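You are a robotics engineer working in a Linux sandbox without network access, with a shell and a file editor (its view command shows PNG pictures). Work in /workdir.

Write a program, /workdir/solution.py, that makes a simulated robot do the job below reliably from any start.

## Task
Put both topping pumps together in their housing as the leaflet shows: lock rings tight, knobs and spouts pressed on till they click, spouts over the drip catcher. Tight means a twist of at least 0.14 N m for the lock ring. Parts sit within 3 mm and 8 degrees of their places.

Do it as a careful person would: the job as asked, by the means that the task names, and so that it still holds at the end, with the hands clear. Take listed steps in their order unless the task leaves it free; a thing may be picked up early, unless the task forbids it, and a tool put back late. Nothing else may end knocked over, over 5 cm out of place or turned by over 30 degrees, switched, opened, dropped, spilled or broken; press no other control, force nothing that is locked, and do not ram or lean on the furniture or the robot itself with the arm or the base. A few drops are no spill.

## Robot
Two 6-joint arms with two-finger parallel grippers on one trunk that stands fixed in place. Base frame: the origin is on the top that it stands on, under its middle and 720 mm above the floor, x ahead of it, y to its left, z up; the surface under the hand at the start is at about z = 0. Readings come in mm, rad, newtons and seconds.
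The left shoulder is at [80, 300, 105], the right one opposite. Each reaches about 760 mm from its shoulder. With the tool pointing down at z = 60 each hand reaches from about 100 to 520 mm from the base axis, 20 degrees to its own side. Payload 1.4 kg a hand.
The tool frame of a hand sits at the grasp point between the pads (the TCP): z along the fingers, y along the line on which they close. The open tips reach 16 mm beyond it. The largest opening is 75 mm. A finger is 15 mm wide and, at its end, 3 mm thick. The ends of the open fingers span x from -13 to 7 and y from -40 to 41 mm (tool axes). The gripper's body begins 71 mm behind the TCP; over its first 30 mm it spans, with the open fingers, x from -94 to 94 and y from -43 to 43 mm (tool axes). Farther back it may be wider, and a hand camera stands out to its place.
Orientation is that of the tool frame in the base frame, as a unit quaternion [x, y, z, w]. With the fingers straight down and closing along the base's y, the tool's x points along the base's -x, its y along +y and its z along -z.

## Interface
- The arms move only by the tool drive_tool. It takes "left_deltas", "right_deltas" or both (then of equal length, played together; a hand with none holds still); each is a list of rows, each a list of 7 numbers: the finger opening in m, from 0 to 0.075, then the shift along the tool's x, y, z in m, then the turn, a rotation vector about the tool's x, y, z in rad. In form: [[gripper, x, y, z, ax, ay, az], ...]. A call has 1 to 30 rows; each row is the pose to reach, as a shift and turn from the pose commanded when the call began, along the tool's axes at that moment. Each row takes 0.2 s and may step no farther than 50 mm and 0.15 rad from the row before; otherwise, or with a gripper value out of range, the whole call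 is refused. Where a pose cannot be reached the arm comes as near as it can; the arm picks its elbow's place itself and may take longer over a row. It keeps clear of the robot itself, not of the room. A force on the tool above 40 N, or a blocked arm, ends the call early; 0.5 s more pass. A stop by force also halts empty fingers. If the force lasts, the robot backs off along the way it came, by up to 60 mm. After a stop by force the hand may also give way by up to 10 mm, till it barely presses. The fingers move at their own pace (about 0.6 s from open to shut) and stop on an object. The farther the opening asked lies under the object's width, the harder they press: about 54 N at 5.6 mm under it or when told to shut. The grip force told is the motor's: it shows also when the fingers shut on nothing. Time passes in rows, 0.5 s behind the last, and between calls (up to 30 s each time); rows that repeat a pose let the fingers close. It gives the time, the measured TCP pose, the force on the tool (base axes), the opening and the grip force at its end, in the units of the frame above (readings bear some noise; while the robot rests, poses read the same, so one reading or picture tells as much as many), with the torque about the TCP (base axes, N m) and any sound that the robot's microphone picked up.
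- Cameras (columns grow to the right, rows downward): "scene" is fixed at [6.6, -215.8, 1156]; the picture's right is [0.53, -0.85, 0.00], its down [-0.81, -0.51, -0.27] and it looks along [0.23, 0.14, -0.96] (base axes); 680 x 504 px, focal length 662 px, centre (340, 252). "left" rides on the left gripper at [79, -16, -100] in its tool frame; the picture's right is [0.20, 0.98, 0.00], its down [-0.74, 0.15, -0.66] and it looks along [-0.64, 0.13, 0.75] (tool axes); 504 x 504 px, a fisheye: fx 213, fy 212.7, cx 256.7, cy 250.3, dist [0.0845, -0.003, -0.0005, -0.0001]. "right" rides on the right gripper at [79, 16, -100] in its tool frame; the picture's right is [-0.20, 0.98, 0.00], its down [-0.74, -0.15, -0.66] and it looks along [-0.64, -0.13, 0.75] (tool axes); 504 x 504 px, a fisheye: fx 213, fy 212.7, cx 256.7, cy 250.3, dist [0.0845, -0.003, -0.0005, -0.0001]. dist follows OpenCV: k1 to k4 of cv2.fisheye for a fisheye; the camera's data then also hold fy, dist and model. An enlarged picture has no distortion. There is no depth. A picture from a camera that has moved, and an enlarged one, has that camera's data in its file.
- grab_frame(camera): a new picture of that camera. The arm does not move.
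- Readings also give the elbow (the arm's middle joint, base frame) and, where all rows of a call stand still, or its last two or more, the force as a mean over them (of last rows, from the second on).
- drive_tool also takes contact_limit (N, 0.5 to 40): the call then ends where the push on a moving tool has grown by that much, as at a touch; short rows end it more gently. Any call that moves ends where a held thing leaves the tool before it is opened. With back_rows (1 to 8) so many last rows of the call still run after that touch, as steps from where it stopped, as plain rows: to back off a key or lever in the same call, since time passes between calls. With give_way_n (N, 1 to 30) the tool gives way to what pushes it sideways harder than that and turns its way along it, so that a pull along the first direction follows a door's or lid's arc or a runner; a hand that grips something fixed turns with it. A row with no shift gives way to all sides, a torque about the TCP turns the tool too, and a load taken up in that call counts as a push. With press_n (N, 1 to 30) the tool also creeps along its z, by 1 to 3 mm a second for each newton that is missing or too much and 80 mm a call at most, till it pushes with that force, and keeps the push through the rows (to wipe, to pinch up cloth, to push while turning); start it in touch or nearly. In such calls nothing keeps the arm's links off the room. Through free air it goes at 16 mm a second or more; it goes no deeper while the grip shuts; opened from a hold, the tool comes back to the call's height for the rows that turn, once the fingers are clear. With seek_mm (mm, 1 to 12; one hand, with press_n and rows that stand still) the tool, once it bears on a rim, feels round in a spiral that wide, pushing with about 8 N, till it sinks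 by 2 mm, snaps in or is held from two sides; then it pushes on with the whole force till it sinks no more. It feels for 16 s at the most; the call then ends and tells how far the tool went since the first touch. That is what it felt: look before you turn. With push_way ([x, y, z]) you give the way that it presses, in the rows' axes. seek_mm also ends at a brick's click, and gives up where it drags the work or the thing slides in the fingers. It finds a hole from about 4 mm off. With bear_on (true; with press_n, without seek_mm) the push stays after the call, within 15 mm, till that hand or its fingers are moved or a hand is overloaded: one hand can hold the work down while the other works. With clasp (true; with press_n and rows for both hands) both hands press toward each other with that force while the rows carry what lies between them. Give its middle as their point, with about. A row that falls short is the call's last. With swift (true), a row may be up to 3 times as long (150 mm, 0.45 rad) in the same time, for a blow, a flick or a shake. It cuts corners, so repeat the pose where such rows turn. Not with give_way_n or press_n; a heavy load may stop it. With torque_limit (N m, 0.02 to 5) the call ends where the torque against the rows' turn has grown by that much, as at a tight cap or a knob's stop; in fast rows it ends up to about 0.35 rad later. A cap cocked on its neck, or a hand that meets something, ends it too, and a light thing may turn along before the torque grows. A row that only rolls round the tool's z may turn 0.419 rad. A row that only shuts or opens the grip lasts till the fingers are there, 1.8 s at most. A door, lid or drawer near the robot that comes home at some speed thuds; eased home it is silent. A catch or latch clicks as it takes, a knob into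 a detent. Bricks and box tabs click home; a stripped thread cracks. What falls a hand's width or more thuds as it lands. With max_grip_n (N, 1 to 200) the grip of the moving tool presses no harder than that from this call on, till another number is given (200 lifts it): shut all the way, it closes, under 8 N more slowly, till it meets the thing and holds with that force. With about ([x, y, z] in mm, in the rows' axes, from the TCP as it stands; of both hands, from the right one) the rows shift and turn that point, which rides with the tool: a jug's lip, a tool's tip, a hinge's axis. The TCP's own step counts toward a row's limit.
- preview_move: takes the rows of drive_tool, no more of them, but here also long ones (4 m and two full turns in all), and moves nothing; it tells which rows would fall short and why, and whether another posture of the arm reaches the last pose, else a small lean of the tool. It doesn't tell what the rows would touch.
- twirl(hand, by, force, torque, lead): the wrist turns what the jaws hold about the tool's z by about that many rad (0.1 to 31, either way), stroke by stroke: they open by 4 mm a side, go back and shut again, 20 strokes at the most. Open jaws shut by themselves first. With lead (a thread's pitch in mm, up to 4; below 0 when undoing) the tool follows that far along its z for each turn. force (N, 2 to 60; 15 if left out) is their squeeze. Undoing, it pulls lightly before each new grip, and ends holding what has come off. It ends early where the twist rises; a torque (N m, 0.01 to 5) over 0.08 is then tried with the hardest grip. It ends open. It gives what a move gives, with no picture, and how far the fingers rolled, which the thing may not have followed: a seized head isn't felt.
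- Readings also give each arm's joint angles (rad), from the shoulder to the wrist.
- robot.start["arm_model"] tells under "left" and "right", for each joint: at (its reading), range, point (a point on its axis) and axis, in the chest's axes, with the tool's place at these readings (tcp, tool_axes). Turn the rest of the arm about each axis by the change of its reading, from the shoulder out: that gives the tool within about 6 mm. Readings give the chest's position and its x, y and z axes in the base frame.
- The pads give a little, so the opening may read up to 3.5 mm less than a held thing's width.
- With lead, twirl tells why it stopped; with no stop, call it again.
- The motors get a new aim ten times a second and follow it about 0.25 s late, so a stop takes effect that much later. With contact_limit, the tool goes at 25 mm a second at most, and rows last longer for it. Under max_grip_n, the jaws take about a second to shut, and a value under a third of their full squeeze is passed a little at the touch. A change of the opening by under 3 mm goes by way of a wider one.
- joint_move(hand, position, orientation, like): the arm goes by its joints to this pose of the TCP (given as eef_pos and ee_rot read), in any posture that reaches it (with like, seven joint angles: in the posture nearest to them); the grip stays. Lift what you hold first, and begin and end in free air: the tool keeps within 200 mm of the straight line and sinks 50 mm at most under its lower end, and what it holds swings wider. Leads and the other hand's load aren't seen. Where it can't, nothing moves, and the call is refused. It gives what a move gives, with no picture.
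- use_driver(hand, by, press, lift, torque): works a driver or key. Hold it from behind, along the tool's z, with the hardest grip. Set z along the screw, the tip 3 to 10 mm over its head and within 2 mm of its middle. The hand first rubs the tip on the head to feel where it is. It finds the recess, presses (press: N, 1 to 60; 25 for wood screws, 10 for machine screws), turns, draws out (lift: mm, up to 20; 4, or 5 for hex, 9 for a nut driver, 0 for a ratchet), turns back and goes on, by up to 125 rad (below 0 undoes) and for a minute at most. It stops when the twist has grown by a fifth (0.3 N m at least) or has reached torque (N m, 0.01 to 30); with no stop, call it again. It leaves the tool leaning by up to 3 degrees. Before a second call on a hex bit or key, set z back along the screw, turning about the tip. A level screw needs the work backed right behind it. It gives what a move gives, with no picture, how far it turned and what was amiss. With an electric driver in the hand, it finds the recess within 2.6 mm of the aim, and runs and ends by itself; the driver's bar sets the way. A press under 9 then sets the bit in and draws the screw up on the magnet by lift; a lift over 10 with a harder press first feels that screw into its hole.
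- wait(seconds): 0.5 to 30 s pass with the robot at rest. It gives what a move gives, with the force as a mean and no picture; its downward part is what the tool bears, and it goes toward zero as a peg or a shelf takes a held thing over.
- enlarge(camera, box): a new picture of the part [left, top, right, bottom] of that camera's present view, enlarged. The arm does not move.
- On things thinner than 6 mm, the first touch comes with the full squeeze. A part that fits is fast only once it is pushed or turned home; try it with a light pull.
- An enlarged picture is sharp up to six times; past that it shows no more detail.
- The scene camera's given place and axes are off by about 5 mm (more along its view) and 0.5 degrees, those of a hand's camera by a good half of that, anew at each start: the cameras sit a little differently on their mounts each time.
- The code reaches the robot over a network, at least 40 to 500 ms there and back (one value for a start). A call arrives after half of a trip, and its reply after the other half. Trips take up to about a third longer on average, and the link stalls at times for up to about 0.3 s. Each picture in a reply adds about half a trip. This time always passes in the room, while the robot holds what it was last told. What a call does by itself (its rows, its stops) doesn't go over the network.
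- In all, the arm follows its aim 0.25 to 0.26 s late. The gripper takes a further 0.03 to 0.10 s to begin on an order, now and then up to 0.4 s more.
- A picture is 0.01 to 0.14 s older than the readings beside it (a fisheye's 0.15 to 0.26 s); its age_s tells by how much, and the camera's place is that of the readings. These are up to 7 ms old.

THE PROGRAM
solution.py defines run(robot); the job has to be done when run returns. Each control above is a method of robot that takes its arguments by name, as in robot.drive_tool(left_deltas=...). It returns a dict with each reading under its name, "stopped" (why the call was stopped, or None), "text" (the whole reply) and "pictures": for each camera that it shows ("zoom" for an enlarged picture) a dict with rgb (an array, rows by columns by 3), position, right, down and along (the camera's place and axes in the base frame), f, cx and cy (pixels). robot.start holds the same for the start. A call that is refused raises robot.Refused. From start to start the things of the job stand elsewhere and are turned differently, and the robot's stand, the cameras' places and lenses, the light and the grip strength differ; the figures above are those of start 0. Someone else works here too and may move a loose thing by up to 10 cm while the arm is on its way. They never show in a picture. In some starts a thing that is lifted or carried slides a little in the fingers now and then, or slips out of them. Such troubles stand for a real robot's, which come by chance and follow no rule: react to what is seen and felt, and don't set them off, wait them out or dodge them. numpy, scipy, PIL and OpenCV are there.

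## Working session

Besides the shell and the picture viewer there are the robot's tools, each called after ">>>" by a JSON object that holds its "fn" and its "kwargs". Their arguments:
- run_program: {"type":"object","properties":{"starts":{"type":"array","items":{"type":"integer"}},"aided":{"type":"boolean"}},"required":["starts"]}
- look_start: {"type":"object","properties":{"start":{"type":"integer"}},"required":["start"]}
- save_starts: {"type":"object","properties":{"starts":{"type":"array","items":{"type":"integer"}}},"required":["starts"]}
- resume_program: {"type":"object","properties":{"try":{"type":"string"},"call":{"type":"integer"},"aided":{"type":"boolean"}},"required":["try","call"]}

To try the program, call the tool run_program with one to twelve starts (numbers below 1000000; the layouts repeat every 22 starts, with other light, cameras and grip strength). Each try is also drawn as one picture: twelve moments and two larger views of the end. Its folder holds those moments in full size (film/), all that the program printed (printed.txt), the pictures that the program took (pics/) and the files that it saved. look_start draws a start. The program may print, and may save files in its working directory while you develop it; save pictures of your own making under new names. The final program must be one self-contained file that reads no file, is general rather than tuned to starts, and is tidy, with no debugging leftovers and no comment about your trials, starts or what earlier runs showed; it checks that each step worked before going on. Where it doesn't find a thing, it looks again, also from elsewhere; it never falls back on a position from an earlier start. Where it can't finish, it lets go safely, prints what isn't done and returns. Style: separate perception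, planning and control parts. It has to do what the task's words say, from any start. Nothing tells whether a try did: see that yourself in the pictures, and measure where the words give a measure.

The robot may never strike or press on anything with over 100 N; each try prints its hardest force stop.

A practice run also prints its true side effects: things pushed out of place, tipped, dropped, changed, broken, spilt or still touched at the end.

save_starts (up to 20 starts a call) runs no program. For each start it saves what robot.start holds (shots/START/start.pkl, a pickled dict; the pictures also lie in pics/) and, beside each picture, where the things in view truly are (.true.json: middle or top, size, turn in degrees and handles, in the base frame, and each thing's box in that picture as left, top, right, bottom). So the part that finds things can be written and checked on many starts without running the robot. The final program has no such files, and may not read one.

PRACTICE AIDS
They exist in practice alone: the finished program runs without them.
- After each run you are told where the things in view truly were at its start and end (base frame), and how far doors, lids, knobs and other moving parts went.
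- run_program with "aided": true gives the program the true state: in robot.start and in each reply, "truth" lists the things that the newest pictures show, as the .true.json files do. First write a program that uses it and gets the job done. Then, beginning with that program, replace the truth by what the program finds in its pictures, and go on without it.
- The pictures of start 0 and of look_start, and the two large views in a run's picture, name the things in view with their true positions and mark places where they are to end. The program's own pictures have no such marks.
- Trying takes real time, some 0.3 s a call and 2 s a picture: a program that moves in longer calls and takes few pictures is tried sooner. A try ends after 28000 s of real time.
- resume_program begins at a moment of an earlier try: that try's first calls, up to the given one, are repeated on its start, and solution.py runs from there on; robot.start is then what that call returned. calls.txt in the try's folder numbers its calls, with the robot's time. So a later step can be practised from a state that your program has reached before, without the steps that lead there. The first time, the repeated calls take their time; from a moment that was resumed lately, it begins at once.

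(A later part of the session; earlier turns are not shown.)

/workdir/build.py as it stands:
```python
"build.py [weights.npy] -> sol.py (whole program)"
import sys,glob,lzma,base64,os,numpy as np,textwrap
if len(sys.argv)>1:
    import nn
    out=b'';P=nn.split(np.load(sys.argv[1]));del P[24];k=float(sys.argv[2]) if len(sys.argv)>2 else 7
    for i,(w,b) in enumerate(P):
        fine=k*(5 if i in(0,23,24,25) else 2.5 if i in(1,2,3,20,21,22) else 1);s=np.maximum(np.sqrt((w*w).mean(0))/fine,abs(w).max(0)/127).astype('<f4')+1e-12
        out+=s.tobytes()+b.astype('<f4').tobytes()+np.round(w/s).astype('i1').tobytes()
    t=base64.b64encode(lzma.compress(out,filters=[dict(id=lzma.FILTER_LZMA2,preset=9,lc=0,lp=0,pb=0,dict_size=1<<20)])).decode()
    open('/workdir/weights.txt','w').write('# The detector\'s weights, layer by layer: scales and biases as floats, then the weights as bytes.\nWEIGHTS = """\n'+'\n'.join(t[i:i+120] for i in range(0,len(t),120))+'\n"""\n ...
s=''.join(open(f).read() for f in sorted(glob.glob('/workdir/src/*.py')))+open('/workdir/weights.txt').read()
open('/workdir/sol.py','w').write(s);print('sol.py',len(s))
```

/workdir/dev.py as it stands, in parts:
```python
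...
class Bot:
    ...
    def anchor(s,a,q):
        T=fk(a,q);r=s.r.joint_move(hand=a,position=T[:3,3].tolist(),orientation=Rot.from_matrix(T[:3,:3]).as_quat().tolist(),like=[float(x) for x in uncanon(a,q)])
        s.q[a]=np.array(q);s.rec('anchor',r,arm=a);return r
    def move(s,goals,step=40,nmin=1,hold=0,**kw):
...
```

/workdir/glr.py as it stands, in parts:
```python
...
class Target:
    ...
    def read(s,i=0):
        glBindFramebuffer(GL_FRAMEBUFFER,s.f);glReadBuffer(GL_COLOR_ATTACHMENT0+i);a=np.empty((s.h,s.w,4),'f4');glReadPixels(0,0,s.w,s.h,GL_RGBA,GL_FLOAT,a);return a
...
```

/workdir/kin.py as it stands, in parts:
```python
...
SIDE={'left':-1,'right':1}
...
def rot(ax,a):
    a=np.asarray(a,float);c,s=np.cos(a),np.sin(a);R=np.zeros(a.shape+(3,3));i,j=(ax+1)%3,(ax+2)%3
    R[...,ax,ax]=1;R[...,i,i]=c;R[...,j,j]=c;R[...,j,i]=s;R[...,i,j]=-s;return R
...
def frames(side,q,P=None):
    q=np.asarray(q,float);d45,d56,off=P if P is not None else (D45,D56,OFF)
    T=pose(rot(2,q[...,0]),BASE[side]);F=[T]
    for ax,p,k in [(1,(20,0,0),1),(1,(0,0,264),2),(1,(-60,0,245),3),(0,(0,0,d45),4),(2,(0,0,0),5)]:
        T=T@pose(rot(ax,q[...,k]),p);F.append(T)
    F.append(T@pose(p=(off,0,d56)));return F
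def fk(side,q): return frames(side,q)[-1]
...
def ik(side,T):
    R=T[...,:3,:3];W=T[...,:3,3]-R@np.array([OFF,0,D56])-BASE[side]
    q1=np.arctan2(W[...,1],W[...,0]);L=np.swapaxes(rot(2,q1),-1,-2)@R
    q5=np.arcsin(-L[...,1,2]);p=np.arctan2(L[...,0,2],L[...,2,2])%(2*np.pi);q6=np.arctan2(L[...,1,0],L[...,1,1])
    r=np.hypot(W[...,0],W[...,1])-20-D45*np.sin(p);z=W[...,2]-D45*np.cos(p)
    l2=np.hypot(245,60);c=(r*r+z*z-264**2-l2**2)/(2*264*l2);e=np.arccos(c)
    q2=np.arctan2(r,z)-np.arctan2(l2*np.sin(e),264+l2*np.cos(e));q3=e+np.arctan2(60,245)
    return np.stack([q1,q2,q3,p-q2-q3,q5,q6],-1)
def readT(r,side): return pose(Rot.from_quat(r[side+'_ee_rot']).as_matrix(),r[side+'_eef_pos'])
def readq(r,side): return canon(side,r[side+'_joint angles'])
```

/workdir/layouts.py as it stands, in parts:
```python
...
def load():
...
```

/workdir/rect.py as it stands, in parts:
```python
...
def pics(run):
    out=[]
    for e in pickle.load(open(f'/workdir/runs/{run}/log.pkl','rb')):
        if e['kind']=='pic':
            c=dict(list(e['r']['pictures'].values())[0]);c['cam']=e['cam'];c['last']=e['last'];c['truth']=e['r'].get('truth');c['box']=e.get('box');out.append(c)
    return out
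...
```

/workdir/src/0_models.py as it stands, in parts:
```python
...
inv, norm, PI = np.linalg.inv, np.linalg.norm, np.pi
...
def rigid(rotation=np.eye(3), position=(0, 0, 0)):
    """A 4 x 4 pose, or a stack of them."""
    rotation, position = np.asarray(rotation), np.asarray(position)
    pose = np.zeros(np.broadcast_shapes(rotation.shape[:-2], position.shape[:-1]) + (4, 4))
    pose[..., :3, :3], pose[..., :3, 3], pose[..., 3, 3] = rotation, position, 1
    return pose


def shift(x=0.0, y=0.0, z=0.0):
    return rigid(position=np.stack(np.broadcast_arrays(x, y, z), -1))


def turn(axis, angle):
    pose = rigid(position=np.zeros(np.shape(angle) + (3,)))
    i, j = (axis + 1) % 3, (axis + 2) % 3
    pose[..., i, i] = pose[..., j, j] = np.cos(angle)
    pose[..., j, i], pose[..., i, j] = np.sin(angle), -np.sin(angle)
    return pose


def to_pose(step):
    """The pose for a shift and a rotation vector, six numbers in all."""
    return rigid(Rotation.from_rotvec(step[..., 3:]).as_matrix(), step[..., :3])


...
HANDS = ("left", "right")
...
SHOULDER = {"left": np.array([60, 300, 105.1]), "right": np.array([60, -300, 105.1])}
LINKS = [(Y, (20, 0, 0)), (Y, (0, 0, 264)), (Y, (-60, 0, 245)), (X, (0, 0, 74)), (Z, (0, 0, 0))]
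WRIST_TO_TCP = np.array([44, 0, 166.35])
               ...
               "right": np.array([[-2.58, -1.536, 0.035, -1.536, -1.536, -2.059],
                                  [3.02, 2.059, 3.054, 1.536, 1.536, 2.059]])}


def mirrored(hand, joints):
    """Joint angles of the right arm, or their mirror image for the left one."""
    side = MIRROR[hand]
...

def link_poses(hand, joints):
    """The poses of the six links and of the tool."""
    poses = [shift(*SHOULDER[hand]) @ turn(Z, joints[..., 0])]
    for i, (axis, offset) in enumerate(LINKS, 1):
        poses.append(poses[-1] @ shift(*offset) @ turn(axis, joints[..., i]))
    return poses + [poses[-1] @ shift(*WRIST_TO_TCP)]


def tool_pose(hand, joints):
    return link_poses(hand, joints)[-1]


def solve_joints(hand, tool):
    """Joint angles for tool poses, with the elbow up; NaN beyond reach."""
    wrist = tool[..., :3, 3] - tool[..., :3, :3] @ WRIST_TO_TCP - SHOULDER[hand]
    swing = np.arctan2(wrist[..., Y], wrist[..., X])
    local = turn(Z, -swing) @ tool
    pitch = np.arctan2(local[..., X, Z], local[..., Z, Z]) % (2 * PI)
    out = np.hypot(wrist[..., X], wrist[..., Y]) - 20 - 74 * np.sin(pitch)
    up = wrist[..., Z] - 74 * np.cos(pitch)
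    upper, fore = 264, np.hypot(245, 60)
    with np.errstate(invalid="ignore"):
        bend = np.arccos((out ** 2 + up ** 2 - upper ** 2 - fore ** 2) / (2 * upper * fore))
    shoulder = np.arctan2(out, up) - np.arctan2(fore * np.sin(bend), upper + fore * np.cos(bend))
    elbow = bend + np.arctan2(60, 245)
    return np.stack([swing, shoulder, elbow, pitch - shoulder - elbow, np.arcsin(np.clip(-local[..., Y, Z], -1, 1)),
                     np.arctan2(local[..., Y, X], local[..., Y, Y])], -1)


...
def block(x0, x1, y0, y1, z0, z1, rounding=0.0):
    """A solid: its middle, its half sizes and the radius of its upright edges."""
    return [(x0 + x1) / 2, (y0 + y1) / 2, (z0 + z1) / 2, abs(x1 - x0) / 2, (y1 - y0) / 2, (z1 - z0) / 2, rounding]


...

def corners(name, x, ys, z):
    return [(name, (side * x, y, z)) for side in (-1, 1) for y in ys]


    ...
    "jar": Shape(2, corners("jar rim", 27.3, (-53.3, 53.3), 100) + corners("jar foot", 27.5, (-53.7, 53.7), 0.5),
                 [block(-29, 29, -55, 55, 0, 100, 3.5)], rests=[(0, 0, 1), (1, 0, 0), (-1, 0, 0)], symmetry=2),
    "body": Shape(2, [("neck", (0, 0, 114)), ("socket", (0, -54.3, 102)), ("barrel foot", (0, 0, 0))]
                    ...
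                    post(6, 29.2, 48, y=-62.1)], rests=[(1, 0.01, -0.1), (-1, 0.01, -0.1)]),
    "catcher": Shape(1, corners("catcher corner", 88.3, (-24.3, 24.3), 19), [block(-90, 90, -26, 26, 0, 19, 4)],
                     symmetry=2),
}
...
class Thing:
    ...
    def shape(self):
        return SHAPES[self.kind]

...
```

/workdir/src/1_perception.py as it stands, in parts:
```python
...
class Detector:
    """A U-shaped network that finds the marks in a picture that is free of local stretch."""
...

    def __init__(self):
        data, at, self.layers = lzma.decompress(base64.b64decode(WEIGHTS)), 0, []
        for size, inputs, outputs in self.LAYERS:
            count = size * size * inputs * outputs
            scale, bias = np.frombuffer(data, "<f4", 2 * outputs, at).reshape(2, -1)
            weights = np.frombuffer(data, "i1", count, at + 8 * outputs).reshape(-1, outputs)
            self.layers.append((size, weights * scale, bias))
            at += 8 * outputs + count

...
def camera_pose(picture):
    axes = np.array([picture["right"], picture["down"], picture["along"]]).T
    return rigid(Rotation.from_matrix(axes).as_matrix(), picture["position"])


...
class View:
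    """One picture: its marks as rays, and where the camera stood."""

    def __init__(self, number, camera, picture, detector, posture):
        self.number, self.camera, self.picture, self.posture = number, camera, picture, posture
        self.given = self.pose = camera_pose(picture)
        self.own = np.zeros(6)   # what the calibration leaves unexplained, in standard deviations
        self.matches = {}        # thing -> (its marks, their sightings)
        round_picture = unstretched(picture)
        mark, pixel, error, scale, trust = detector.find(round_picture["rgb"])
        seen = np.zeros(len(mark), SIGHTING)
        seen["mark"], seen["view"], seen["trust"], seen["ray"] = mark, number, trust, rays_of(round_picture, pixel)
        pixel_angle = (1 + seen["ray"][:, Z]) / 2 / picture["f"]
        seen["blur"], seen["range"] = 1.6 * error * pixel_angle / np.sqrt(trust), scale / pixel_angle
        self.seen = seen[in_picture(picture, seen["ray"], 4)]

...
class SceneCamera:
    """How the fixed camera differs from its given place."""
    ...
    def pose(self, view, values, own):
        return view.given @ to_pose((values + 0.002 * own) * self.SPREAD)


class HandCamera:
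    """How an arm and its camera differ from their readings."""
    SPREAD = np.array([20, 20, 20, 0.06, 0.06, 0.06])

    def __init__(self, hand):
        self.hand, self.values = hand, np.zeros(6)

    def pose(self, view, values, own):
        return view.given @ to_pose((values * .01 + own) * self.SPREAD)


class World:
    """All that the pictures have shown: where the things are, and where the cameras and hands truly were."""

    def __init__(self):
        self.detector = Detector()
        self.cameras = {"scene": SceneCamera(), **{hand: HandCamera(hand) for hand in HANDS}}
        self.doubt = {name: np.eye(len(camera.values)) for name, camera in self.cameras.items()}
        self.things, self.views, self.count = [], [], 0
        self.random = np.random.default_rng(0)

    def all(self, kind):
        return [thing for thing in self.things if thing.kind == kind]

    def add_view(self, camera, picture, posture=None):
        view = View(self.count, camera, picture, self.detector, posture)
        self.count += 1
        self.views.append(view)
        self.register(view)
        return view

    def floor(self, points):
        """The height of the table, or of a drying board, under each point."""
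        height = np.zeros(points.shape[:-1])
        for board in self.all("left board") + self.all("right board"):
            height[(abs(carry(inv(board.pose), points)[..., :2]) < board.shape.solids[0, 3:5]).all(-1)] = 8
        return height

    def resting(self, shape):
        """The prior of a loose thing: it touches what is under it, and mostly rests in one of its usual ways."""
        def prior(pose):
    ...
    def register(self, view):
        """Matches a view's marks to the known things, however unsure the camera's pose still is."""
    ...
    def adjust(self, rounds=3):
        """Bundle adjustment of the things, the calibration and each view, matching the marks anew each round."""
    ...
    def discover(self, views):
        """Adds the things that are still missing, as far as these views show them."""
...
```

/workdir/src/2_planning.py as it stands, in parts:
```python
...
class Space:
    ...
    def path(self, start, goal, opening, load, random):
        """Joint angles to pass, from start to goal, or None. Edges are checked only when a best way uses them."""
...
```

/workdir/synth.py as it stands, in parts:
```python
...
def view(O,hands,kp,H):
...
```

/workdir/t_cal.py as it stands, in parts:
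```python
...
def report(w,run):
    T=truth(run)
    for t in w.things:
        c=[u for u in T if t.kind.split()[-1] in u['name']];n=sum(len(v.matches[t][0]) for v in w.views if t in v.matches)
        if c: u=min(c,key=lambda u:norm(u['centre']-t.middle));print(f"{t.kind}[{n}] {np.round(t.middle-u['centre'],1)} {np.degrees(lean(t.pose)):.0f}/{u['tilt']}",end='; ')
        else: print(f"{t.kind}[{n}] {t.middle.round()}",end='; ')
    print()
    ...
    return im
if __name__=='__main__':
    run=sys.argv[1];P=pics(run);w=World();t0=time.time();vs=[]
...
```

```bash
cd /workdir; grep -v '^back' runs/009_start0/out.txt | cut -c1-420; cat train2.log
```

```text
at 5.9 [431.8, -511.1, 78.3] [3.5, -2.9, 0.9] [0.0, 0.02, 0.01] 9.8 0.0 None []
free 1.5 7.2 [430.9, -510.4, 76.7] [0.2, -0.1, -0.2] [0.01, -0.03, 0.0] 9.8 0.0 stopped in row 2 (right hand): the force on the tool changed by as much as was asked; the commanded pose now lies on the row's line, as far along as the tool got ["stopped in row 2 (right hand): the force on the tool changed by as much as was asked; the commanded pose now lies on the row's line, as far along as the tool got"]
up 8.3 [430.5, -509.2, 78.3] [0.3, 0.0, -1.3] [-0.04, -0.03, 0.02] 9.8 0.0 None []
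free 3 9.8 [430.0, -509.4, 73.3] [-0.3, 0.1, -0.3] [0.02, -0.02, 0.0] 9.8 0.0 stopped in row 3 (right hand): the force on the tool changed by as much as was asked; the commanded pose now lies on the row's line, as far along as the tool got ["stopped in row 3 (right hand): the force on the tool changed by as much as was asked; the commanded pose now lies on the row's line, as far along as the tool got"]
up 10.9 [429.9, -509.5, 77.5] [0.1, -0.1, -0.7] [-0.07, -0.01, 0.0] 9.8 0.0 None []
free 5 13.0 [429.6, -510.1, 54.2] [0.3, -0.7, 1.7] [0.02, 0.05, -0.03] 9.8 0.0 None []
up 14.2 [429.6, -508.8, 76.4] [-3.7, 2.2, -2.0] [0.01, -0.05, -0.01] 9.8 0.0 None []
free 8 16.3 [430.6, -510.5, 48.5] [4.8, -1.3, 1.1] [0.05, 0.05, -0.02] 9.8 0.0 None []
up 17.4 [430.5, -509.9, 73.8] [-1.3, 0.9, -1.0] [-0.01, -0.06, -0.03] 9.8 0.0 None []
touch 21.6 [430.4, -509.4, 13.8] [0.0, 0.9, 0.6] [0.01, 0.02, 0.02] 9.8 0.0 stopped in row 16 (right hand): the force on the tool changed by as much as was asked; the commanded pose now lies on the row's line, as far along as the tool got ["stopped in row 16 (right hand): the force on the tool changed by as much as was asked; the commanded pose now lies on the row's line, as far along as the tool got"]
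still 23.1 [430.4, -509.4, 13.8] [-0.4, -0.1, 0.0] [0.0, 0.02, 0.02] 9.8 0.1 None ['left_mean force: [0.03, -0.06, 0.16]', 'right_mean force: [-0.53, 0.28, 0.3]']
more 24.6 [432.1, -510.5, 13.5] [0.3, 0.7, 1.0] [0.0, 0.01, -0.02] 9.8 0.1 None ['left_mean force: [0.17, -0.08, -0.3]', 'right_mean force: [0.38, -0.12, 0.97]']
more 26.2 [431.8, -510.2, 12.6] [0.3, -0.4, 2.9] [0.0, -0.02, -0.02] 9.8 0.0 None ['left_mean force: [-0.4, 0.1, 0.23]', 'right_mean force: [-0.42, 0.46, 2.16]']
more 27.7 [431.9, -510.1, 12.6] [0.2, -0.1, 3.1] [0.03, 0.01, -0.01] 9.8 0.1 None ['left_mean force: [-0.03, 0.06, 0.0]', 'right_mean force: [0.2, -0.21, 3.51]']
more 29.2 [431.8, -510.1, 12.5] [-0.6, 0.1, 4.2] [0.05, -0.01, 0.0] 9.8 0.2 None ['left_mean force: [-0.24, 0.08, 0.08]', 'right_mean force: [-0.06, -0.37, 4.9]']
up 30.5 [430.2, -509.4, 29.9] [-0.7, 0.1, -0.5] [0.01, -0.02, 0.02] 9.8 0.1 None []
touch slow 34.7 [430.9, -509.3, 12.8] [-0.2, -0.5, 0.5] [-0.02, 0.06, 0.01] 9.8 0.1 stopped in row 15 (right hand): the force on the tool changed by as much as was asked; the commanded pose now lies on the row's line, as far along as the tool got ["stopped in row 15 (right hand): the force on the tool changed by as much as was asked; the commanded pose now lies on the row's line, as far along as the tool got"]
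still 36.2 [430.9, -509.5, 12.7] [1.2, -1.5, 1.6] [0.04, 0.05, 0.02] 9.8 0.0 None ['left_mean force: [0.02, 0.05, -0.15]', 'right_mean force: [1.02, -0.55, 1.01]']
press 5 39.1 [431.0, -509.6, 12.4] [-3.2, 0.7, 5.0] [0.03, -0.02, 0.03] 9.8 0.1 None ['left_mean force: [0.2, -0.04, 0.06]', 'right_mean force: [-2.14, 1.04, 4.31]']
press 12 42.1 [431.2, -509.8, 12.2] [-6.4, 2.9, 10.8] [0.05, -0.09, 0.05] 9.8 0.0 None ['left_mean force: [-0.15, 0.06, -0.1]', 'right_mean force: [-5.94, 3.19, 10.23]']
press 25 45.0 [431.6, -509.9, 11.8] [-10.0, 4.7, 23.2] [0.1, -0.05, 0.05] 9.8 0.2 None ['left_mean force: [0.16, -0.07, -0.04]', 'right_mean force: [-9.56, 5.18, 19.94]']
up 46.3 [431.5, -510.2, 12.7] [-6.2, 3.5, 8.9] [0.09, 0.02, -0.02] 9.8 0.2 None []
press from air 50.2 [431.7, -510.2, 12.6] [-7.1, 3.7, 11.9] [0.06, -0.04, 0.04] 9.8 0.1 None ['left_mean force: [0.08, 0.14, 0.03]', 'right_mean force: [-7.37, 3.83, 11.99]']
up 51.5 [442.2, -517.0, 23.7] [-2.8, 1.2, 0.0] [-0.01, -0.03, -0.02] 9.8 0.2 None []
seek 70.3 [445.1, -519.1, 11.8] [-5.6, 2.9, 8.8] [0.04, -0.04, 0.04] 9.8 0.3 None ['left_mean force: [-0.01, 0.11, 0.0]', 'right_mean force: [-3.6, 1.84, 8.83]', 'the right tool went since the first touch: [0.1, -0.6, -0.1]']
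up 72.0 [448.5, -519.9, 105.3] [-1.9, 2.0, -1.9] [0.03, -0.05, 0.02] 9.8 0.1 None []
tilt 0 tl 0.05 80.2 [331.5, -510.2, 137.5] [-1.1, 1.7, -1.9] [-0.02, -0.04, 0.05] 9.8 0.1 None []
   turned -1.8
tilt 0 tl 0.1 88.5 [331.4, -511.0, 136.8] [-1.7, 1.2, -1.2] [-0.01, -0.02, 0.02] 9.8 0.1 None []
   turned -1.8
tilt 0 tl 0.2 96.7 [331.6, -510.0, 137.2] [2.0, -0.6, 0.4] [0.05, 0.0, 0.0] 9.8 0.1 None []
   turned -1.79
tilt 0.26 tl 0.05 107.6 [331.0, -508.9, 137.5] [-1.0, 0.3, 0.0] [-0.02, -0.02, 0.05] 9.8 0.1 None []
   turned -1.79
tilt 0.26 tl 0.1 115.8 [330.6, -509.4, 136.9] [1.9, -2.0, 0.9] [-0.03, 0.0, 0.04] 9.8 0.1 None []
   turned -1.8
tilt 0.26 tl 0.2 124.1 [331.1, -508.3, 136.5] [-0.5, 0.7, 0.6] [0.02, 0.01, 0.06] 9.8 0.0 None []
   turned -1.8
tilt 0.55 tl 0.05 137.2 [329.1, -510.5, 134.9] [-0.9, 0.2, -0.3] [0.01, -0.03, 0.05] 9.8 0.0 None []
   turned -1.8
tilt 0.55 tl 0.1 145.5 [329.5, -510.3, 134.1] [-3.6, 0.6, -1.3] [0.0, -0.04, 0.07] 9.8 0.0 None []
   turned -1.79
tilt 0.55 tl 0.2 153.7 [329.2, -510.6, 135.4] [0.6, 0.8, 0.4] [-0.04, -0.03, 0.04] 9.8 0.0 None []
   turned -1.8
shut 159.0 [330.3, -510.5, 135.9] [0.6, 0.9, -0.2] [-0.03, 0.03, -0.02] 0.1 29.5 None ['left_mean force: [0.0, 0.12, 0.16]', 'right_mean force: [-0.19, 0.73, -0.47]']
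open 160.3 [330.5, -510.3, 135.9] [0.6, -0.5, -0.6] [-0.01, 0.02, 0.01] 29.8 0.1 None ['left_mean force: [0.16, -0.2, 0.1]', 'right_mean force: [0.21, -0.1, -0.03]']
open 161.9 [330.4, -510.5, 135.9] [-0.2, 0.3, 0.0] [-0.02, -0.01, -0.01] 32.2 0.0 None ['left_mean force: [0.19, -0.12, 0.0]', 'right_mean force: [0.16, -0.26, 0.17]']
shut 163.2 [330.5, -510.3, 135.9] [0.0, 0.0, 0.1] [0.03, 0.02, 0.02] 0.1 41.3 None ['left_mean force: [-0.08, 0.02, -0.07]', 'right_mean force: [-0.09, 0.19, 0.0]']
```

```bash
cd /workdir; cat > /tmp/lag.py <<'E'
import pickle,numpy as np,sys
sys.path.insert(0,'/workdir')
from kin import *
np.set_printoptions(suppress=True,linewidth=170,precision=1)
for run in ['008_start1','008_start7','008_start10']:
    L=[e for e in pickle.load(open(f'runs/{run}/log.pkl','rb')) if e['kind']=='move']
    for a in SIDE:
        C=np.array([e['q'][a] for e in L]);R=np.array([readq(e['r'],a) for e in L]);d=np.diff(C,axis=0);E=(C-R)[1:]*1e3
        o=[]
        for j in range(6):
            m=abs(d[:,j])>.02;A=np.c_[np.ones(m.sum()),np.sign(d[m,j])];x=np.linalg.lstsq(A,E[m,j])[0];o.append([*x,(E[m,j]-A@x).std()])
        o=np.array(o);print(run,a,'bias',o[:,0],'band',o[:,1],'sd',o[:,2],'tcp',np.std(fk(a,C)[:,:3,3]-fk(a,R)[:,:3,3],0))
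L=[e for e in pickle.load(open(f'runs/006_start0/log.pkl','rb')) if e['kind'] in('move','anchor','wait')][1:28];a='right';q0=L[0]['q'][a]
for e in L: print(e['kind'][0],e['r']['time_s'],e.get('n'),((e['q'][a]-q0)*1e3).round(),((ik(a,readT(e['r'],a))-q0)*1e3).round(),(fk(a,e['q'][a])-fk(a,q0))[:3,3],(readT(e['r'],a)-fk(a,e['q'][a]))[:3,3])
E
python3 /tmp/lag.py
```

```text
008_start1 left bias [ 2.   1.3 -0.6 -1.5  0.4  1.2] band [1.4 1.7 2.  3.  3.9 2.3] sd [5.6 4.2 7.7 5.8 4.1 5.8] tcp [1.2 1.2 1.5]
008_start1 right bias [-0.4 -1.8  1.9 -1.8 -0.3 -0.3] band [1.2 2.3 1.2 1.8 3.1 1.9] sd [5.5 4.1 4.7 4.3 3.4 6.6] tcp [1.2 1.  0.9]
008_start7 left bias [ 0.9  1.  -1.   1.7  0.7  0.2] band [1.6 2.1 2.3 2.3 3.  2.2] sd [4.6 3.6 4.9 4.7 4.2 5.1] tcp [0.8 0.7 1. ]
008_start7 right bias [ 0.2  1.1  0.3 -0.6 -0.1 -0.6] band [2.7 1.4 3.1 2.3 3.6 3. ] sd [4.2 3.3 4.  3.9 3.6 4.5] tcp [1.  1.  0.8]
008_start10 left bias [-0.  -0.  -0.4  1.4 -1.  -1.2] band [1.9 1.8 2.6 1.8 2.7 1.1] sd [5.  2.6 4.2 3.6 3.5 4.7] tcp [0.8 0.8 1.1]
008_start10 right bias [ 1.  -0.6  1.8 -2.  -0.8  1.4] band [1.7 1.9 1.7 1.1 3.5 2.7] sd [3.7 3.3 3.4 3.  3.4 3.8] tcp [0.8 0.7 0.9]
m 3.0 1 [0. 0. 0. 0. 0. 0.] [  1.  -5.  10. -11.   0.  -1.] [0. 0. 0.] [ 0.9  0.3 -0.7]
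a 4.1 None [0. 0. 0. 0. 0. 0.] [ -2.  -4.   9. -11.  -1.  -0.] [0. 0. 0.] [ 1.1 -0.6 -0.6]
a 5.2 None [0. 0. 0. 0. 0. 0.] [-1. -1.  0. -0. -3. -1.] [0. 0. 0.] [-0.1  0.   0.3]
m 6.4 1 [6. 6. 6. 6. 6. 6.] [5. 5. 2. 6. 4. 2.] [-0.9  1.1 -3.8] [ 0.1 -0.1  1.4]
m 7.5 1 [12. 12. 12. 12. 12. 12.] [ 8. 14.  8. 12.  7. 13.] [-1.8  2.1 -7.5] [ 0.7 -0.3  0.6]
m 8.7 1 [18. 18. 18. 18. 18. 18.] [12. 17. 19. 18. 12. 15.] [ -2.8   3.2 -11.2] [-0.2 -1.   0. ]
m 9.8 1 [24. 24. 24. 24. 24. 24.] [23. 22. 23. 22. 24. 20.] [ -3.9   4.2 -14.9] [ 0.1 -0.4  1.2]
m 10.9 1 [30. 30. 30. 30. 30. 30.] [28. 25. 37. 26. 28. 30.] [ -5.    5.2 -18.5] [-0.5 -0.3 -0.2]
m 12.0 1 [36. 36. 36. 36. 36. 36.] [35. 31. 44. 30. 34. 34.] [ -6.2   6.2 -22. ] [-0.2 -0.1 -0.7]
m 13.1 1 [42. 42. 42. 42. 42. 42.] [43. 38. 42. 36. 42. 39.] [ -7.4   7.2 -25.5] [0.7 0.2 1.3]
m 14.5 1 [48. 48. 48. 48. 48. 48.] [49. 43. 51. 44. 51. 52.] [ -8.6   8.2 -29. ] [-0.1 -0.1  0.7]
m 15.8 1 [42. 42. 42. 42. 42. 42.] [43. 45. 44. 44. 41. 40.] [ -7.4   7.2 -25.5] [-0.4  0.3 -1.4]
m 17.0 1 [36. 36. 36. 36. 36. 36.] [36. 37. 41. 38. 38. 37.] [ -6.2   6.2 -22. ] [-0.8 -0.4 -1.8]
m 18.1 1 [30. 30. 30. 30. 30. 30.] [33. 27. 35. 30. 34. 36.] [ -5.    5.2 -18.5] [-1.   0.4 -0.5]
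m 19.3 1 [24. 24. 24. 24. 24. 24.] [22. 24. 30. 24. 24. 23.] [ -3.9   4.2 -14.9] [-0.6 -0.6 -1.4]
m 20.4 1 [18. 18. 18. 18. 18. 18.] [24. 18. 25. 16. 24. 22.] [ -2.8   3.2 -11.2] [-0.2  0.8 -1.7]
m 21.8 1 [12. 12. 12. 12. 12. 12.] [14. 11. 12. 15. 11.  9.] [-1.8  2.1 -7.5] [-0.9  0.5  0.2]
m 23.1 1 [6. 6. 6. 6. 6. 6.] [ 4.  7.  9. 11.  6.  4.] [-0.9  1.1 -3.8] [-1.2 -0.8 -1.6]
m 24.2 1 [0. 0. 0. 0. 0. 0.] [-2.  2.  1.  4.  0.  2.] [0. 0. 0.] [-0.8 -0.4 -1.1]
m 25.4 1 [-6. -6. -6. -6. -6. -6.] [ -4.   1. -13.   4.  -3.  -8.] [ 0.8 -1.1  3.8] [-0.3 -0.  -1. ]
m 26.5 1 [-12. -12. -12. -12. -12. -12.] [ -9.  -7. -16.  -7.  -4.  -8.] [ 1.6 -2.2  7.7] [ 0.1 -0.1 -0.7]
m 27.6 1 [-18. -18. -18. -18. -18. -18.] [-14. -18. -12. -18. -12. -15.] [ 2.3 -3.3 11.7] [-0.4  0.3 -1.6]
m 28.7 1 [-24. -24. -24. -24. -24. -24.] [-23. -28. -16. -28. -23. -19.] [ 3.  -4.4 15.7] [-0.6  0.3 -0.8]
m 29.8 1 [-18. -18. -18. -18. -18. -18.] [-18. -16. -24. -14. -19. -19.] [ 2.3 -3.3 11.7] [-0. -0.  1.]
m 30.9 1 [-12. -12. -12. -12. -12. -12.] [-15. -12. -16. -13. -16. -21.] [ 1.6 -2.2  7.7] [ 0.5 -0.5  1.1]
m 32.1 1 [-6. -6. -6. -6. -6. -6.] [ -8. -13.   1. -14.  -9.  -8.] [ 0.8 -1.1  3.8] [-0.1 -0.4  0.6]
m 33.2 1 [-0. -0.  0.  0. -0. -0.] [-2. -3.  6. -4. -6. -5.] [0. 0. 0.] [-0.2  0.2 -0.4]
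```

```bash
cd /workdir
cat > solution.py <<'E'
import sys,os; os.environ['OPENBLAS_NUM_THREADS']='1'; sys.path.insert(0,'/workdir')
from dev import *
def run(robot):
    b=Bot(robot);a='right';f=open('out.txt','w');np.set_printoptions(suppress=True,linewidth=170,precision=1)
    def show(n,r):
        q=readq(r,a);F=frames(a,q);Fo=np.array(r.get('right_mean force',r['right_ft_force']));tq=np.array(r['right_ft_torque']);ax=[T[:3,k] for T,k in zip(F,(2,1,1,1,0,2))]
        tau=np.array([w@(np.cross((F[-1][:3,3]-T[:3,3])/1000,Fo)+tq) for w,T in zip(ax,F)])
        print(n,np.array(r['right_eef_pos']),'rot',(Rot.from_matrix(readT(r,a)[:3,:3]@P(0)[:3,:3].T).as_rotvec()*1e3).round(),'F',Fo,'lag',((b.q[a]-q)*1e3).round(),'tau',tau,(r['stopped'] or '')[:60],file=f,flush=True)
    b.move({a:np.r_[b.q[a][0],0.1,1.1,1.45,0,b.q[a][5]] for a in SIDE});b.w[a]=0
    for t,az,xy in[(.55,-.5,(430,-510)),(.55,.8,(430,-510)),(.1,-.5,(410,-510))]:
        P=lambda z:pose(rot(2,az)@rot(1,np.pi-t),(*xy,z))
        b.move({a:ik(a,P(150))});b.anchor(a,b.q[a]);b.move({a:ik(a,P(80))});show('at',b.move({a:ik(a,P(30))}))
        for z in(8,-5,-20,-35): show(f'z{z}',b.move({a:ik(a,P(z))},nmin=4,hold=3))
        show('hold',b.move({a:b.q[a]},hold=10))
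        show('up',b.move({a:ik(a,P(14))},nmin=4,hold=3))
        r=robot.drive_tool(right_deltas=[[0]*7]*15,press_n=22,push_way=(-P(0)[2,:3]).tolist());show('press',r)
        r=robot.drive_tool(right_deltas=[[0,*(P(0)[2,:3]*z),0,0,0] for z in(.03,.06,.09,.12)]);show('up120',r);b.q[a]=readq(r,a)
E
```

```text
(no output)
```

>>> {"fn": "run_program", "kwargs": {"starts": [0], "aided": true}}

```text
start 0: the program crashed; ended at 59 s after 27 calls; force stops 0; side effects: none; picture: runs/010_start0/film.png
truly, at the start (base frame, mm): pump housing middle [303.0, -25.0, 41.0], turned -90.0 degrees; drip catcher middle [252.0, -493.0, 10.0], turned 175.0 degrees; pump jar middle [433.0, 378.0, 55.0], turned -41.0 degrees; pump body middle [371.0, 237.0, 65.0], turned 81.0 degrees; valve ball middle [266.0, 233.0, 16.0], turned 166.0 degrees; return spring middle [464.0, 7.0, 35.0], turned 168.0 degrees; plunger middle [280.0, 187.0, 50.0], turned -2.0 degrees; pump jar middle [418.0, -366.0, 58.0], turned 95.0 degrees; pump body middle [387.0, -208.0, 65.0], turned 36.0 degrees; valve ball middle [512.0, -180.0, 8.0], turned 3.0 degrees; return spring middle [92.0, 26.0, 35.0], turned 139.0 degrees; plunger middle [282.0, -207.0, 50.0], turned 14.0 degrees; lock ring middle [70.0, 130.0, 9.0], turned -173.0 degrees; pump knob middle [453.0, 70.0, 13.0], turned -1.0 degrees; spout middle [184.0, 233.0, 9.0], turned 167.0 degrees; lock ring middle [181.0, -359.0, 14.0], turned 76.0 degrees
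truly, at the end (base frame, mm): pump housing middle [303.0, -25.0, 41.0], turned -90.0 degrees; drip catcher middle [252.0, -493.0, 10.0], turned 175.0 degrees; pump jar middle [433.0, 378.0, 55.0], turned -41.0 degrees; pump body middle [371.0, 237.0, 65.0], turned 81.0 degrees; valve ball middle [266.0, 233.0, 16.0], turned 166.0 degrees; return spring middle [464.0, 7.0, 35.0], turned 168.0 degrees; plunger middle [280.0, 187.0, 50.0], turned -2.0 degrees; pump jar middle [418.0, -366.0, 58.0], turned 95.0 degrees; pump body middle [387.0, -208.0, 65.0], turned 36.0 degrees; valve ball middle [512.0, -180.0, 8.0], turned 3.0 degrees; return spring middle [92.0, 26.0, 35.0], turned 139.0 degrees; plunger middle [282.0, -207.0, 50.0], turned 14.0 degrees; lock ring middle [70.0, 130.0, 9.0], turned -173.0 degrees; pump knob middle [453.0, 70.0, 13.0], turned -1.0 degrees; spout middle [184.0, 233.0, 9.0], turned 167.0 degrees; lock ring middle [181.0, -359.0, 14.0], turned 76.0 degrees
Traceback (most recent call last):
  File "solution.py", line 12, in run
    b.move({a:ik(a,P(150))});b.anchor(a,b.q[a]);b.move({a:ik(a,P(80))});show('at',b.move({a:ik(a,P(30))}))
                             ~~~~~~~~^^^^^^^^^^
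  File "/workdir/dev.py", line 12, in anchor
    T=fk(a,q);r=s.r.joint_move(hand=a,position=T[:3,3].tolist(),orientation=Rot.from_matrix(T[:3,:3]).as_quat().tolist(),like=[float(x) for x in uncanon(a,q)])
                ~~~~~~~~~~~~~~^^^^^^^^^^^^^^^^^^^^^^^^^^^^^^^^^^^^^^^^^^^^^^^^^^^^^^^^^^^^^^^^^^^^^^^^^^^^^^^^^^^^^^^^^^^^^^^^^^^^^^^^^^^^^^^^^^^^^^^^^^^^^^^^^
Refused: it found no way there; nothing moved
```

```bash
cd /workdir; cat runs/010_start0/out.txt; cat train2.log; ls runs/008_start1/pics | wc -l; ls runs/008_start1/pics | head -12; df -h . | tail -1; du -sh runs/008_start1/pics
```

```text
at [ 431.3 -510.8   31.7] rot [-2. -2. -0.] F [0.1 0.4 0.9] lag [-0.  0.  8. -2. -1.  0.] tau [ 0.2 -0.3 -0.2 -0.  -0.   0. ] 
z8 [ 429.6 -510.6   10.6] rot [-3. -1. -3.] F [-0.4  0.1  0.7] lag [ 2.  8.  1. -5. -1.  0.] tau [-0.1 -0.2 -0.1  0.   0.   0. ] 
z-5 [ 430.5 -510.8    7.4] rot [-6. -7. -1.] F [-2.3  0.9  8.7] lag [ -0.  25.  16. -34.  -1.   0.] tau [-0.1 -3.2 -1.8 -0.2  0.   0. ] 
z-20 [ 430.4 -510.9    6.9] rot [-10. -16.   1.] F [-7.2  4.  16.2] lag [  2.  62.  27. -70.  -1.   1.] tau [-0.  -5.7 -2.2  0.4  0.   0. ] 
z-35 [ 430.2 -510.9    6. ] rot [-17. -28.  -1.] F [-12.4   6.7  24.3] lag [  2. 102.  30. -99.  -1.   1.] tau [-0.1 -8.5 -2.8  0.9  0.  -0. ] 
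hold [ 430.2 -510.9    6. ] rot [-17. -28.  -1.] F [-12.2   6.5  23.4] lag [  2. 102.  30. -99.  -1.   1.] tau [-0.1 -8.1 -2.6  0.9  0.  -0. ] 
up [ 428.1 -508.8   11.6] rot [1. 2. 0.] F [ 0.2 -0.2 -0.8] lag [ -1.   0. -11.   9.  -1.   0.] tau [-0.   0.3  0.2  0.   0.  -0. ] 
press [ 430.2 -510.2    6.3] rot [-15. -26.   0.] F [-7.5  3.9 16.6] lag [ -0.   4. -51.  79.  -1.   0.] tau [-0.2 -5.9 -2.3  0.3  0.   0. ] 
up120 [ 430.2 -509.4   87.9] rot [-1.  0. -2.] F [ 0.5 -0.9 -1.3] lag [  -1.   87.  192. -279.   -3.   -2.] tau [-0.2  0.5  0.2 -0.1  0.1 -0. ] 
at [ 431.7 -510.1   32.1] rot [-3. -8.  1.] F [ 0.6 -0.5  0.4] lag [-2.  3.  3.  2.  2.  0.] tau [-0.1 -0.2 -0.3 -0.2 -0.  -0. ] 
z8 [ 430.7 -509.8   13.9] rot [-1. -7. -1.] F [-1.  -0.3  4.3] lag [ 0. 12.  4. -8.  2. -1.] tau [-0.3 -1.7 -1.   0.  -0.  -0.1] 
z-5 [ 430.8 -509.5   13.5] rot [  7. -17.  -4.] F [-0.3 -1.7  9.6] lag [  3.  31.  22. -43.  15.  -3.] tau [-0.6 -3.9 -2.7 -0.3 -0.2 -0.1] 
z-20 [ 430.4 -509.7   12.6] rot [ 17. -27. -18.] F [-4.  -1.3 15.4] lag [ 10.  57.  38. -76.  29. -12.] tau [-1.3 -6.  -3.2  0.3 -0.2  0. ] 
z-35 [ 429.9 -510.1   11.8] rot [ 20. -45. -26.] F [-7.2 -0.1 19.8] lag [ 17.  91.  37. -94.  43. -17.] tau [-1.5 -7.5 -3.4  0.9 -0.4  0.1] 
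hold [ 429.9 -510.1   11.8] rot [ 21. -47. -28.] F [-7.2  0.4 20. ] lag [ 17.  91.  37. -94.  43. -17.] tau [-1.3 -7.5 -3.4  1.  -0.5  0.1] 
up [ 431.1 -509.5   18.3] rot [  4. -16.  -5.] F [-1.9  1.4  0. ] lag [ 2. 14. -6.  6. 13. -3.] tau [ 0.1  0.2  0.7  0.5 -0.   0.1] 
press [ 430.5 -510.1   11.8] rot [ 24. -43. -25.] F [-4.  -1.1 15.7] lag [ 16.  19. -50.  62.  43. -15.] tau [-1.2 -6.1 -3.3  0.2 -0.3  0. ] 
up120 [ 428.2 -510.    81.5] rot [13. -5. -5.] F [ 1.7 -2.4 -0.1] lag [   7.   47.  196. -249.   13.    0.] tau [-0.6 -0.1 -0.7 -0.7  0.2 -0.1] 
291s it 1549 heat 3.511 err 1.535 scale 0.254 aux 2.534 gn 203.8 w 121
583s it 3009 heat 3.269 err 1.467 scale 0.233 aux 2.365 gn 197.4 w 136
202
000_left.json
000_left.png
000_right.json
000_right.png
000_scene.json
000_scene.png
003_scene.json
003_scene.png
004_zoom.json
004_zoom.png
005_zoom.json
005_zoom.png
/dev/vda        252G  4.2G   77G   6% /
36M	runs/008_start1/pics
```

```bash
cd /workdir
python3 - <<'E'
s=open('src/0_models.py').read()
s=s.replace('''                                  [3.02, 2.059, 3.054, 1.536, 1.536, 2.059]])}
''','''                                  [3.02, 2.059, 3.054, 1.536, 1.536, 2.059]])}
JOINT_AXES = [Z] + [axis for axis, _ in LINKS]
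JOINT_STIFFNESS = np.array([80, 80, 80, 10, 10, 10]) * 1e3   # N mm per rad
FULL_OPENING = 75.0
''')
s=s.replace('''def link_poses(hand, joints):
    """The poses of the six links and of the tool."""
    poses = [shift(*SHOULDER[hand]) @ turn(Z, joints[..., 0])]
    for i, (axis, offset) in enumerate(LINKS, 1):
        poses.append(poses[-1] @ shift(*offset) @ turn(axis, joints[..., i]))
    return poses + [poses[-1] @ shift(*WRIST_TO_TCP)]
''','''def link_poses(hand, joints, flaws=np.eye(4)):
    """The poses of the six links and of the tool; flaws tell how each sits amiss on the one before."""
    seats = rigid(position=[SHOULDER[hand], *(offset for _, offset in LINKS), WRIST_TO_TCP]) @ flaws
    poses = [np.eye(4)]
    for i, axis in enumerate(JOINT_AXES):
        poses.append(poses[-1] @ seats[..., i, :, :] @ turn(axis, joints[..., i]))
    return poses[1:] + [poses[-1] @ seats[..., 6, :, :]]
''')
s=s.replace('''def solve_joints(hand, tool):''','''def joint_give(hand, joints, force):
    """How far the soft joints give under a force at the TCP."""
    *links, tool = link_poses(hand, joints)
    return np.stack([np.cross(link[..., :3, axis], (tool - link)[..., :3, 3]) @ force
                     for link, axis in zip(links, JOINT_AXES)], -1) / JOINT_STIFFNESS


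def solve_joints(hand, tool):''')
s=s.replace('''def corners(name''','''def tub(x, y, height, wall):
    """The floor and the walls of an open box."""
    return ([block(-x, x, -y, y, 0, wall, 3.5), block(2 - x, x - 2, y - wall, y, 0, height),
             block(2 - x, x - 2, -y, wall - y, 0, height)]
            + [block(side * x, side * (x - wall), 2 - y, y - 2, 0, height) for side in (-1, 1)])


def corners(name''')
s=s.replace("[block(-29, 29, -55, 55, 0, 100, 3.5)], rests","tub(29, 55, 100, 2.2), rests")
s=s.replace("[block(-90, 90, -26, 26, 0, 19, 4)],\n                     symmetry=2)","tub(90, 26, 19, 2), symmetry=2)")
open('src/0_models.py','w').write(s)

s=open('src/1_perception.py').read()
a=s.index("class HandCamera:");b=s.index("class World:")
s=s[:a]+'''class HandCamera:
    """How an arm and its camera differ from their readings."""
    SPREAD = np.array([[0.02, 0.02, 0.02, 0.04, 0.04, 0.04],       # each joint's zero,
                       [0.01, 0.01, 0.01, 0.01, 0.01, 0.01],       # the error that grows with its angle,
                       [0.0, 0.1, 0.1, 0.1, 0.1, 0.1],             # and its sag;
                       [3, 3, 3, 0.007, 0.007, 0.007]]             # the camera's seat;
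                      + [[0.7, 0.7, 0.7, 0.003, 0.003, 0.003]] * 7)  # the seats of the links and the tool
    PLAY = np.array([0.003, 0.003, 0.003, 0.006, 0.006, 0.006])
    MIDDLE = np.array([0, 0.3, 1.5, 1.0, 0, 0])

    def __init__(self, hand, mount):
        self.hand, self.given_mount, self.values = hand, mount, np.zeros(self.SPREAD.size)

    def errors(self, values):
        return values.reshape(values.shape[:-1] + (-1, 6)) * self.SPREAD

    @property
    def mount(self):
        return self.given_mount @ to_pose(self.errors(self.values)[3])

    def links(self, joints, values=None, own=0):
        """Where the links and the tool truly are at these readings."""
        errors = self.errors(self.values if values is None else values)
        zero, growth, sag = np.moveaxis(errors[..., :3, :], -2, 0)
        true = joints + zero + growth * (joints - self.MIDDLE) + sag * self.burden(joints) + own * self.PLAY
        flaws = to_pose(errors[..., 4:, :].reshape(-1, 6)).reshape(errors.shape[:-2] + (7, 4, 4))
        return link_poses(self.hand, true, flaws)

    @staticmethod
    def burden(joints):
        """The arm's own weight on each joint, to scale."""
        upper, fore, hand = np.moveaxis(np.cumsum(joints[..., 1:4], -1), -1, 0)
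        wrist = np.sin(hand) * (0.5 + 0.5 * np.cos(joints[..., 4]))
        elbow = wrist + 3.5 * np.sin(fore - 0.24)
        return np.stack([0 * hand, (elbow + 6 * np.sin(upper)) / 80, elbow / 80, wrist / 10,
                         0.05 * np.cos(hand) * np.sin(joints[..., 4]), 0 * hand], -1)

    def pose(self, view, values, own):
        return self.links(view.joints, values, own)[-1] @ self.given_mount @ to_pose(self.errors(values)[..., 3, :])

    def solve(self, tools):
        """The readings at which the tool truly has these poses."""
        joints = wanted = solve_joints(self.hand, tools)
        for _ in range(3):
            joints = joints + wanted - solve_joints(self.hand, self.links(joints)[-1])
        return joints


'''+s[b:]
s=s.replace("detector, posture):\n        self.number, self.camera, self.picture, self.posture = number, camera, picture, posture","detector, joints, opening):\n        self.number, self.camera, self.picture = number, camera, picture\n        self.joints, self.opening = joints, opening")
s=s.replace("def add_view(self, camera, picture, posture=None):\n        view = View(self.count, camera, picture, self.detector, posture)","def add_view(self, camera, picture, joints=None, opening=None):\n        view = View(self.count, camera, picture, self.detector, joints, opening)")
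s=s.replace("""    def __init__(self):
        self.detector = Detector()
        self.cameras = {"scene": SceneCamera(), **{hand: HandCamera(hand) for hand in HANDS}}""","""    def __init__(self, mounts):
        self.detector = Detector()
        self.cameras = {"scene": SceneCamera(), **{hand: HandCamera(hand, mounts[hand]) for hand in HANDS}}""")
open('src/1_perception.py','w').write(s)
E
cat > t_cal2.py <<'E'
"BA with free joint errors per view -> /tmp/err_RUN.pkl"
import sys,time,pickle;from sol import *
from rect import pics
from t_cal import report,draw
import kin
np.set_printoptions(suppress=True,linewidth=190,precision=1)
def load(run,play=None):
    P=pics(run);H=[p for p in P if p['cam']!='scene' and not p['box']]
    if play is not None: HandCamera.PLAY=np.array(play)
    w=World({h:inv(tool_pose(h,kin.readq(p['last'],h)))@camera_pose(p) for p in H for h in [p['cam']]});vs=[w.add_view('scene',p) for p in P if p['cam']=='scene' and p['box']]
    w.discover(vs);w.adjust()
    for i,p in enumerate(H):
        w.add_view(p['cam'],p,kin.readq(p['last'],p['cam']),p['last'][p['cam']+'_width'])
        if i in(3,7,15,31): w.adjust(4)
    for k in range(2):
        w.adjust(4);w.discover(w.views[:40])
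        for v in w.views:
            if v.camera!='scene': w.register(v)
    w.adjust(6);return w
if __name__=='__main__':
  for run in sys.argv[1:]:
    t0=time.time();w=load(run);print(run,time.time()-t0);report(w,run)
    for h in HANDS:
        V=[v for v in w.views if v.camera==h];n=np.array([sum(len(i) for i,j in v.matches.values()) for v in V]);c=w.cameras[h];E=c.errors(c.values)
        print(h,'matches',n.mean(),'of',np.mean([len(v.seen) for v in V]),'own',np.std([v.own*c.PLAY*1e3 for v,k in zip(V,n) if k>8],0));print(E[:3]*[[1e3],[1e3],[100]]);print((E[3:]*[1,1,1,1e3,1e3,1e3]).reshape(4,12))
E
cat train2.log; python3 build.py w2.npy; OPENBLAS_NUM_THREADS=1 python3 t_cal2.py 008_start1
```

```text
291s it 1549 heat 3.511 err 1.535 scale 0.254 aux 2.534 gn 203.8 w 121
583s it 3009 heat 3.269 err 1.467 scale 0.233 aux 2.365 gn 197.4 w 136
sol.py 447716
008_start1 19.59664535522461
ball[28] [-6.2 -3.7  0.6] 0/0; ring[59] [ 3.8 -9.9  9. ] 90/0; red knob[30] [-3.7 -4.   0.1] 0/0; housing[106] [-0.2 -7.1  0. ] 0/0; left board[274] [342. 113.  22.]; right board[198] [ 332. -378.   22.]; leaflet[89] [ 606. -137.  138.]; jar[113] [ 9.2 -6.8 -2.9] 1/0; jar[35] [ -5.2 -12.6  -0.2] 0/0; body[79] [-2.5 -6.5 -1.3] 3/7; body[75] [ 4.5 -8.2 -4.6] 0/0; spring[36] [-2.  -0.6  0.1] 0/0; spring[35] [-10.2 -10.6  -0.1] 0/0; plunger[56] [ 3.1 -3.6  0.4] 0/0; plunger[9] [-8.  -3.1  0.1] 0/0; ring[28] [-12.2  -7.3   0.2] 0/0; brown knob[57] [  6.4  -5.5 -10.4] 180/4; spout[119] [-2.7 -4.8  0.9] 96/96; spout[128] [ 5.7 -4.7  0.2] 96/96; catcher[21] [-15.7 -11.   -0.9] 0/0; 
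left matches 15.045454545454545 of 29.09090909090909 own [0.7 0.7 0.6 1.2 1.9 1.9]
[[-14.4   6.6  -4.4 -24.2  -8.  -19.2]
 [  2.6   6.    0.6  -1.8  -1.4  -0.4]
 [  0.    4.9  -1.1  -0.5   0.2   0. ]]
[[-0.2  0.4  2.7  3.5 -3.4 -3.7 -0.4  0.  -0.1 -0.1 -3.9 -0.3]
 [-0.1 -0.1 -0.1  0.5  0.1 -0.3  0.1 -0.1  0.1 -0.8 -0.1 -1. ]
 [ 0.  -0.1 -0.1  0.7 -0.1  0.1 -0.1 -0.1  0.1 -0.   0.   0.4]
 [-0.1 -0.2  0.1 -0.   0.2 -0.1 -0.1  0.   0.1  1.   0.5 -0.1]]
right matches 20.204545454545453 of 38.20454545454545 own [0.8 0.8 0.7 1.2 2.  1.9]
[[-17.2   3.8   3.6  19.8  16.2 -38.1]
 [  0.6   4.7   6.7   2.5  -1.   -1.5]
 [  0.    6.    1.    4.8  -0.3   0. ]]
[[ 2.8  1.2  2.9 -1.7  1.  -3.   0.6 -0.1  0.1 -2.2 -3.2 -0.4]
 [ 0.2  0.   0.1 -0.7  0.1 -0.4  0.   0.   0.2 -0.7  0.1  0.2]
 [-0.1  0.   0.4  0.   0.1  0.1 -0.3  0.   0.1  0.1  0.5 -0.3]
 [-0.3 -0.2  0.1  0.1  0.4 -0.2 -0.2  0.1  0.1  0.5 -0.  -0.3]]
```

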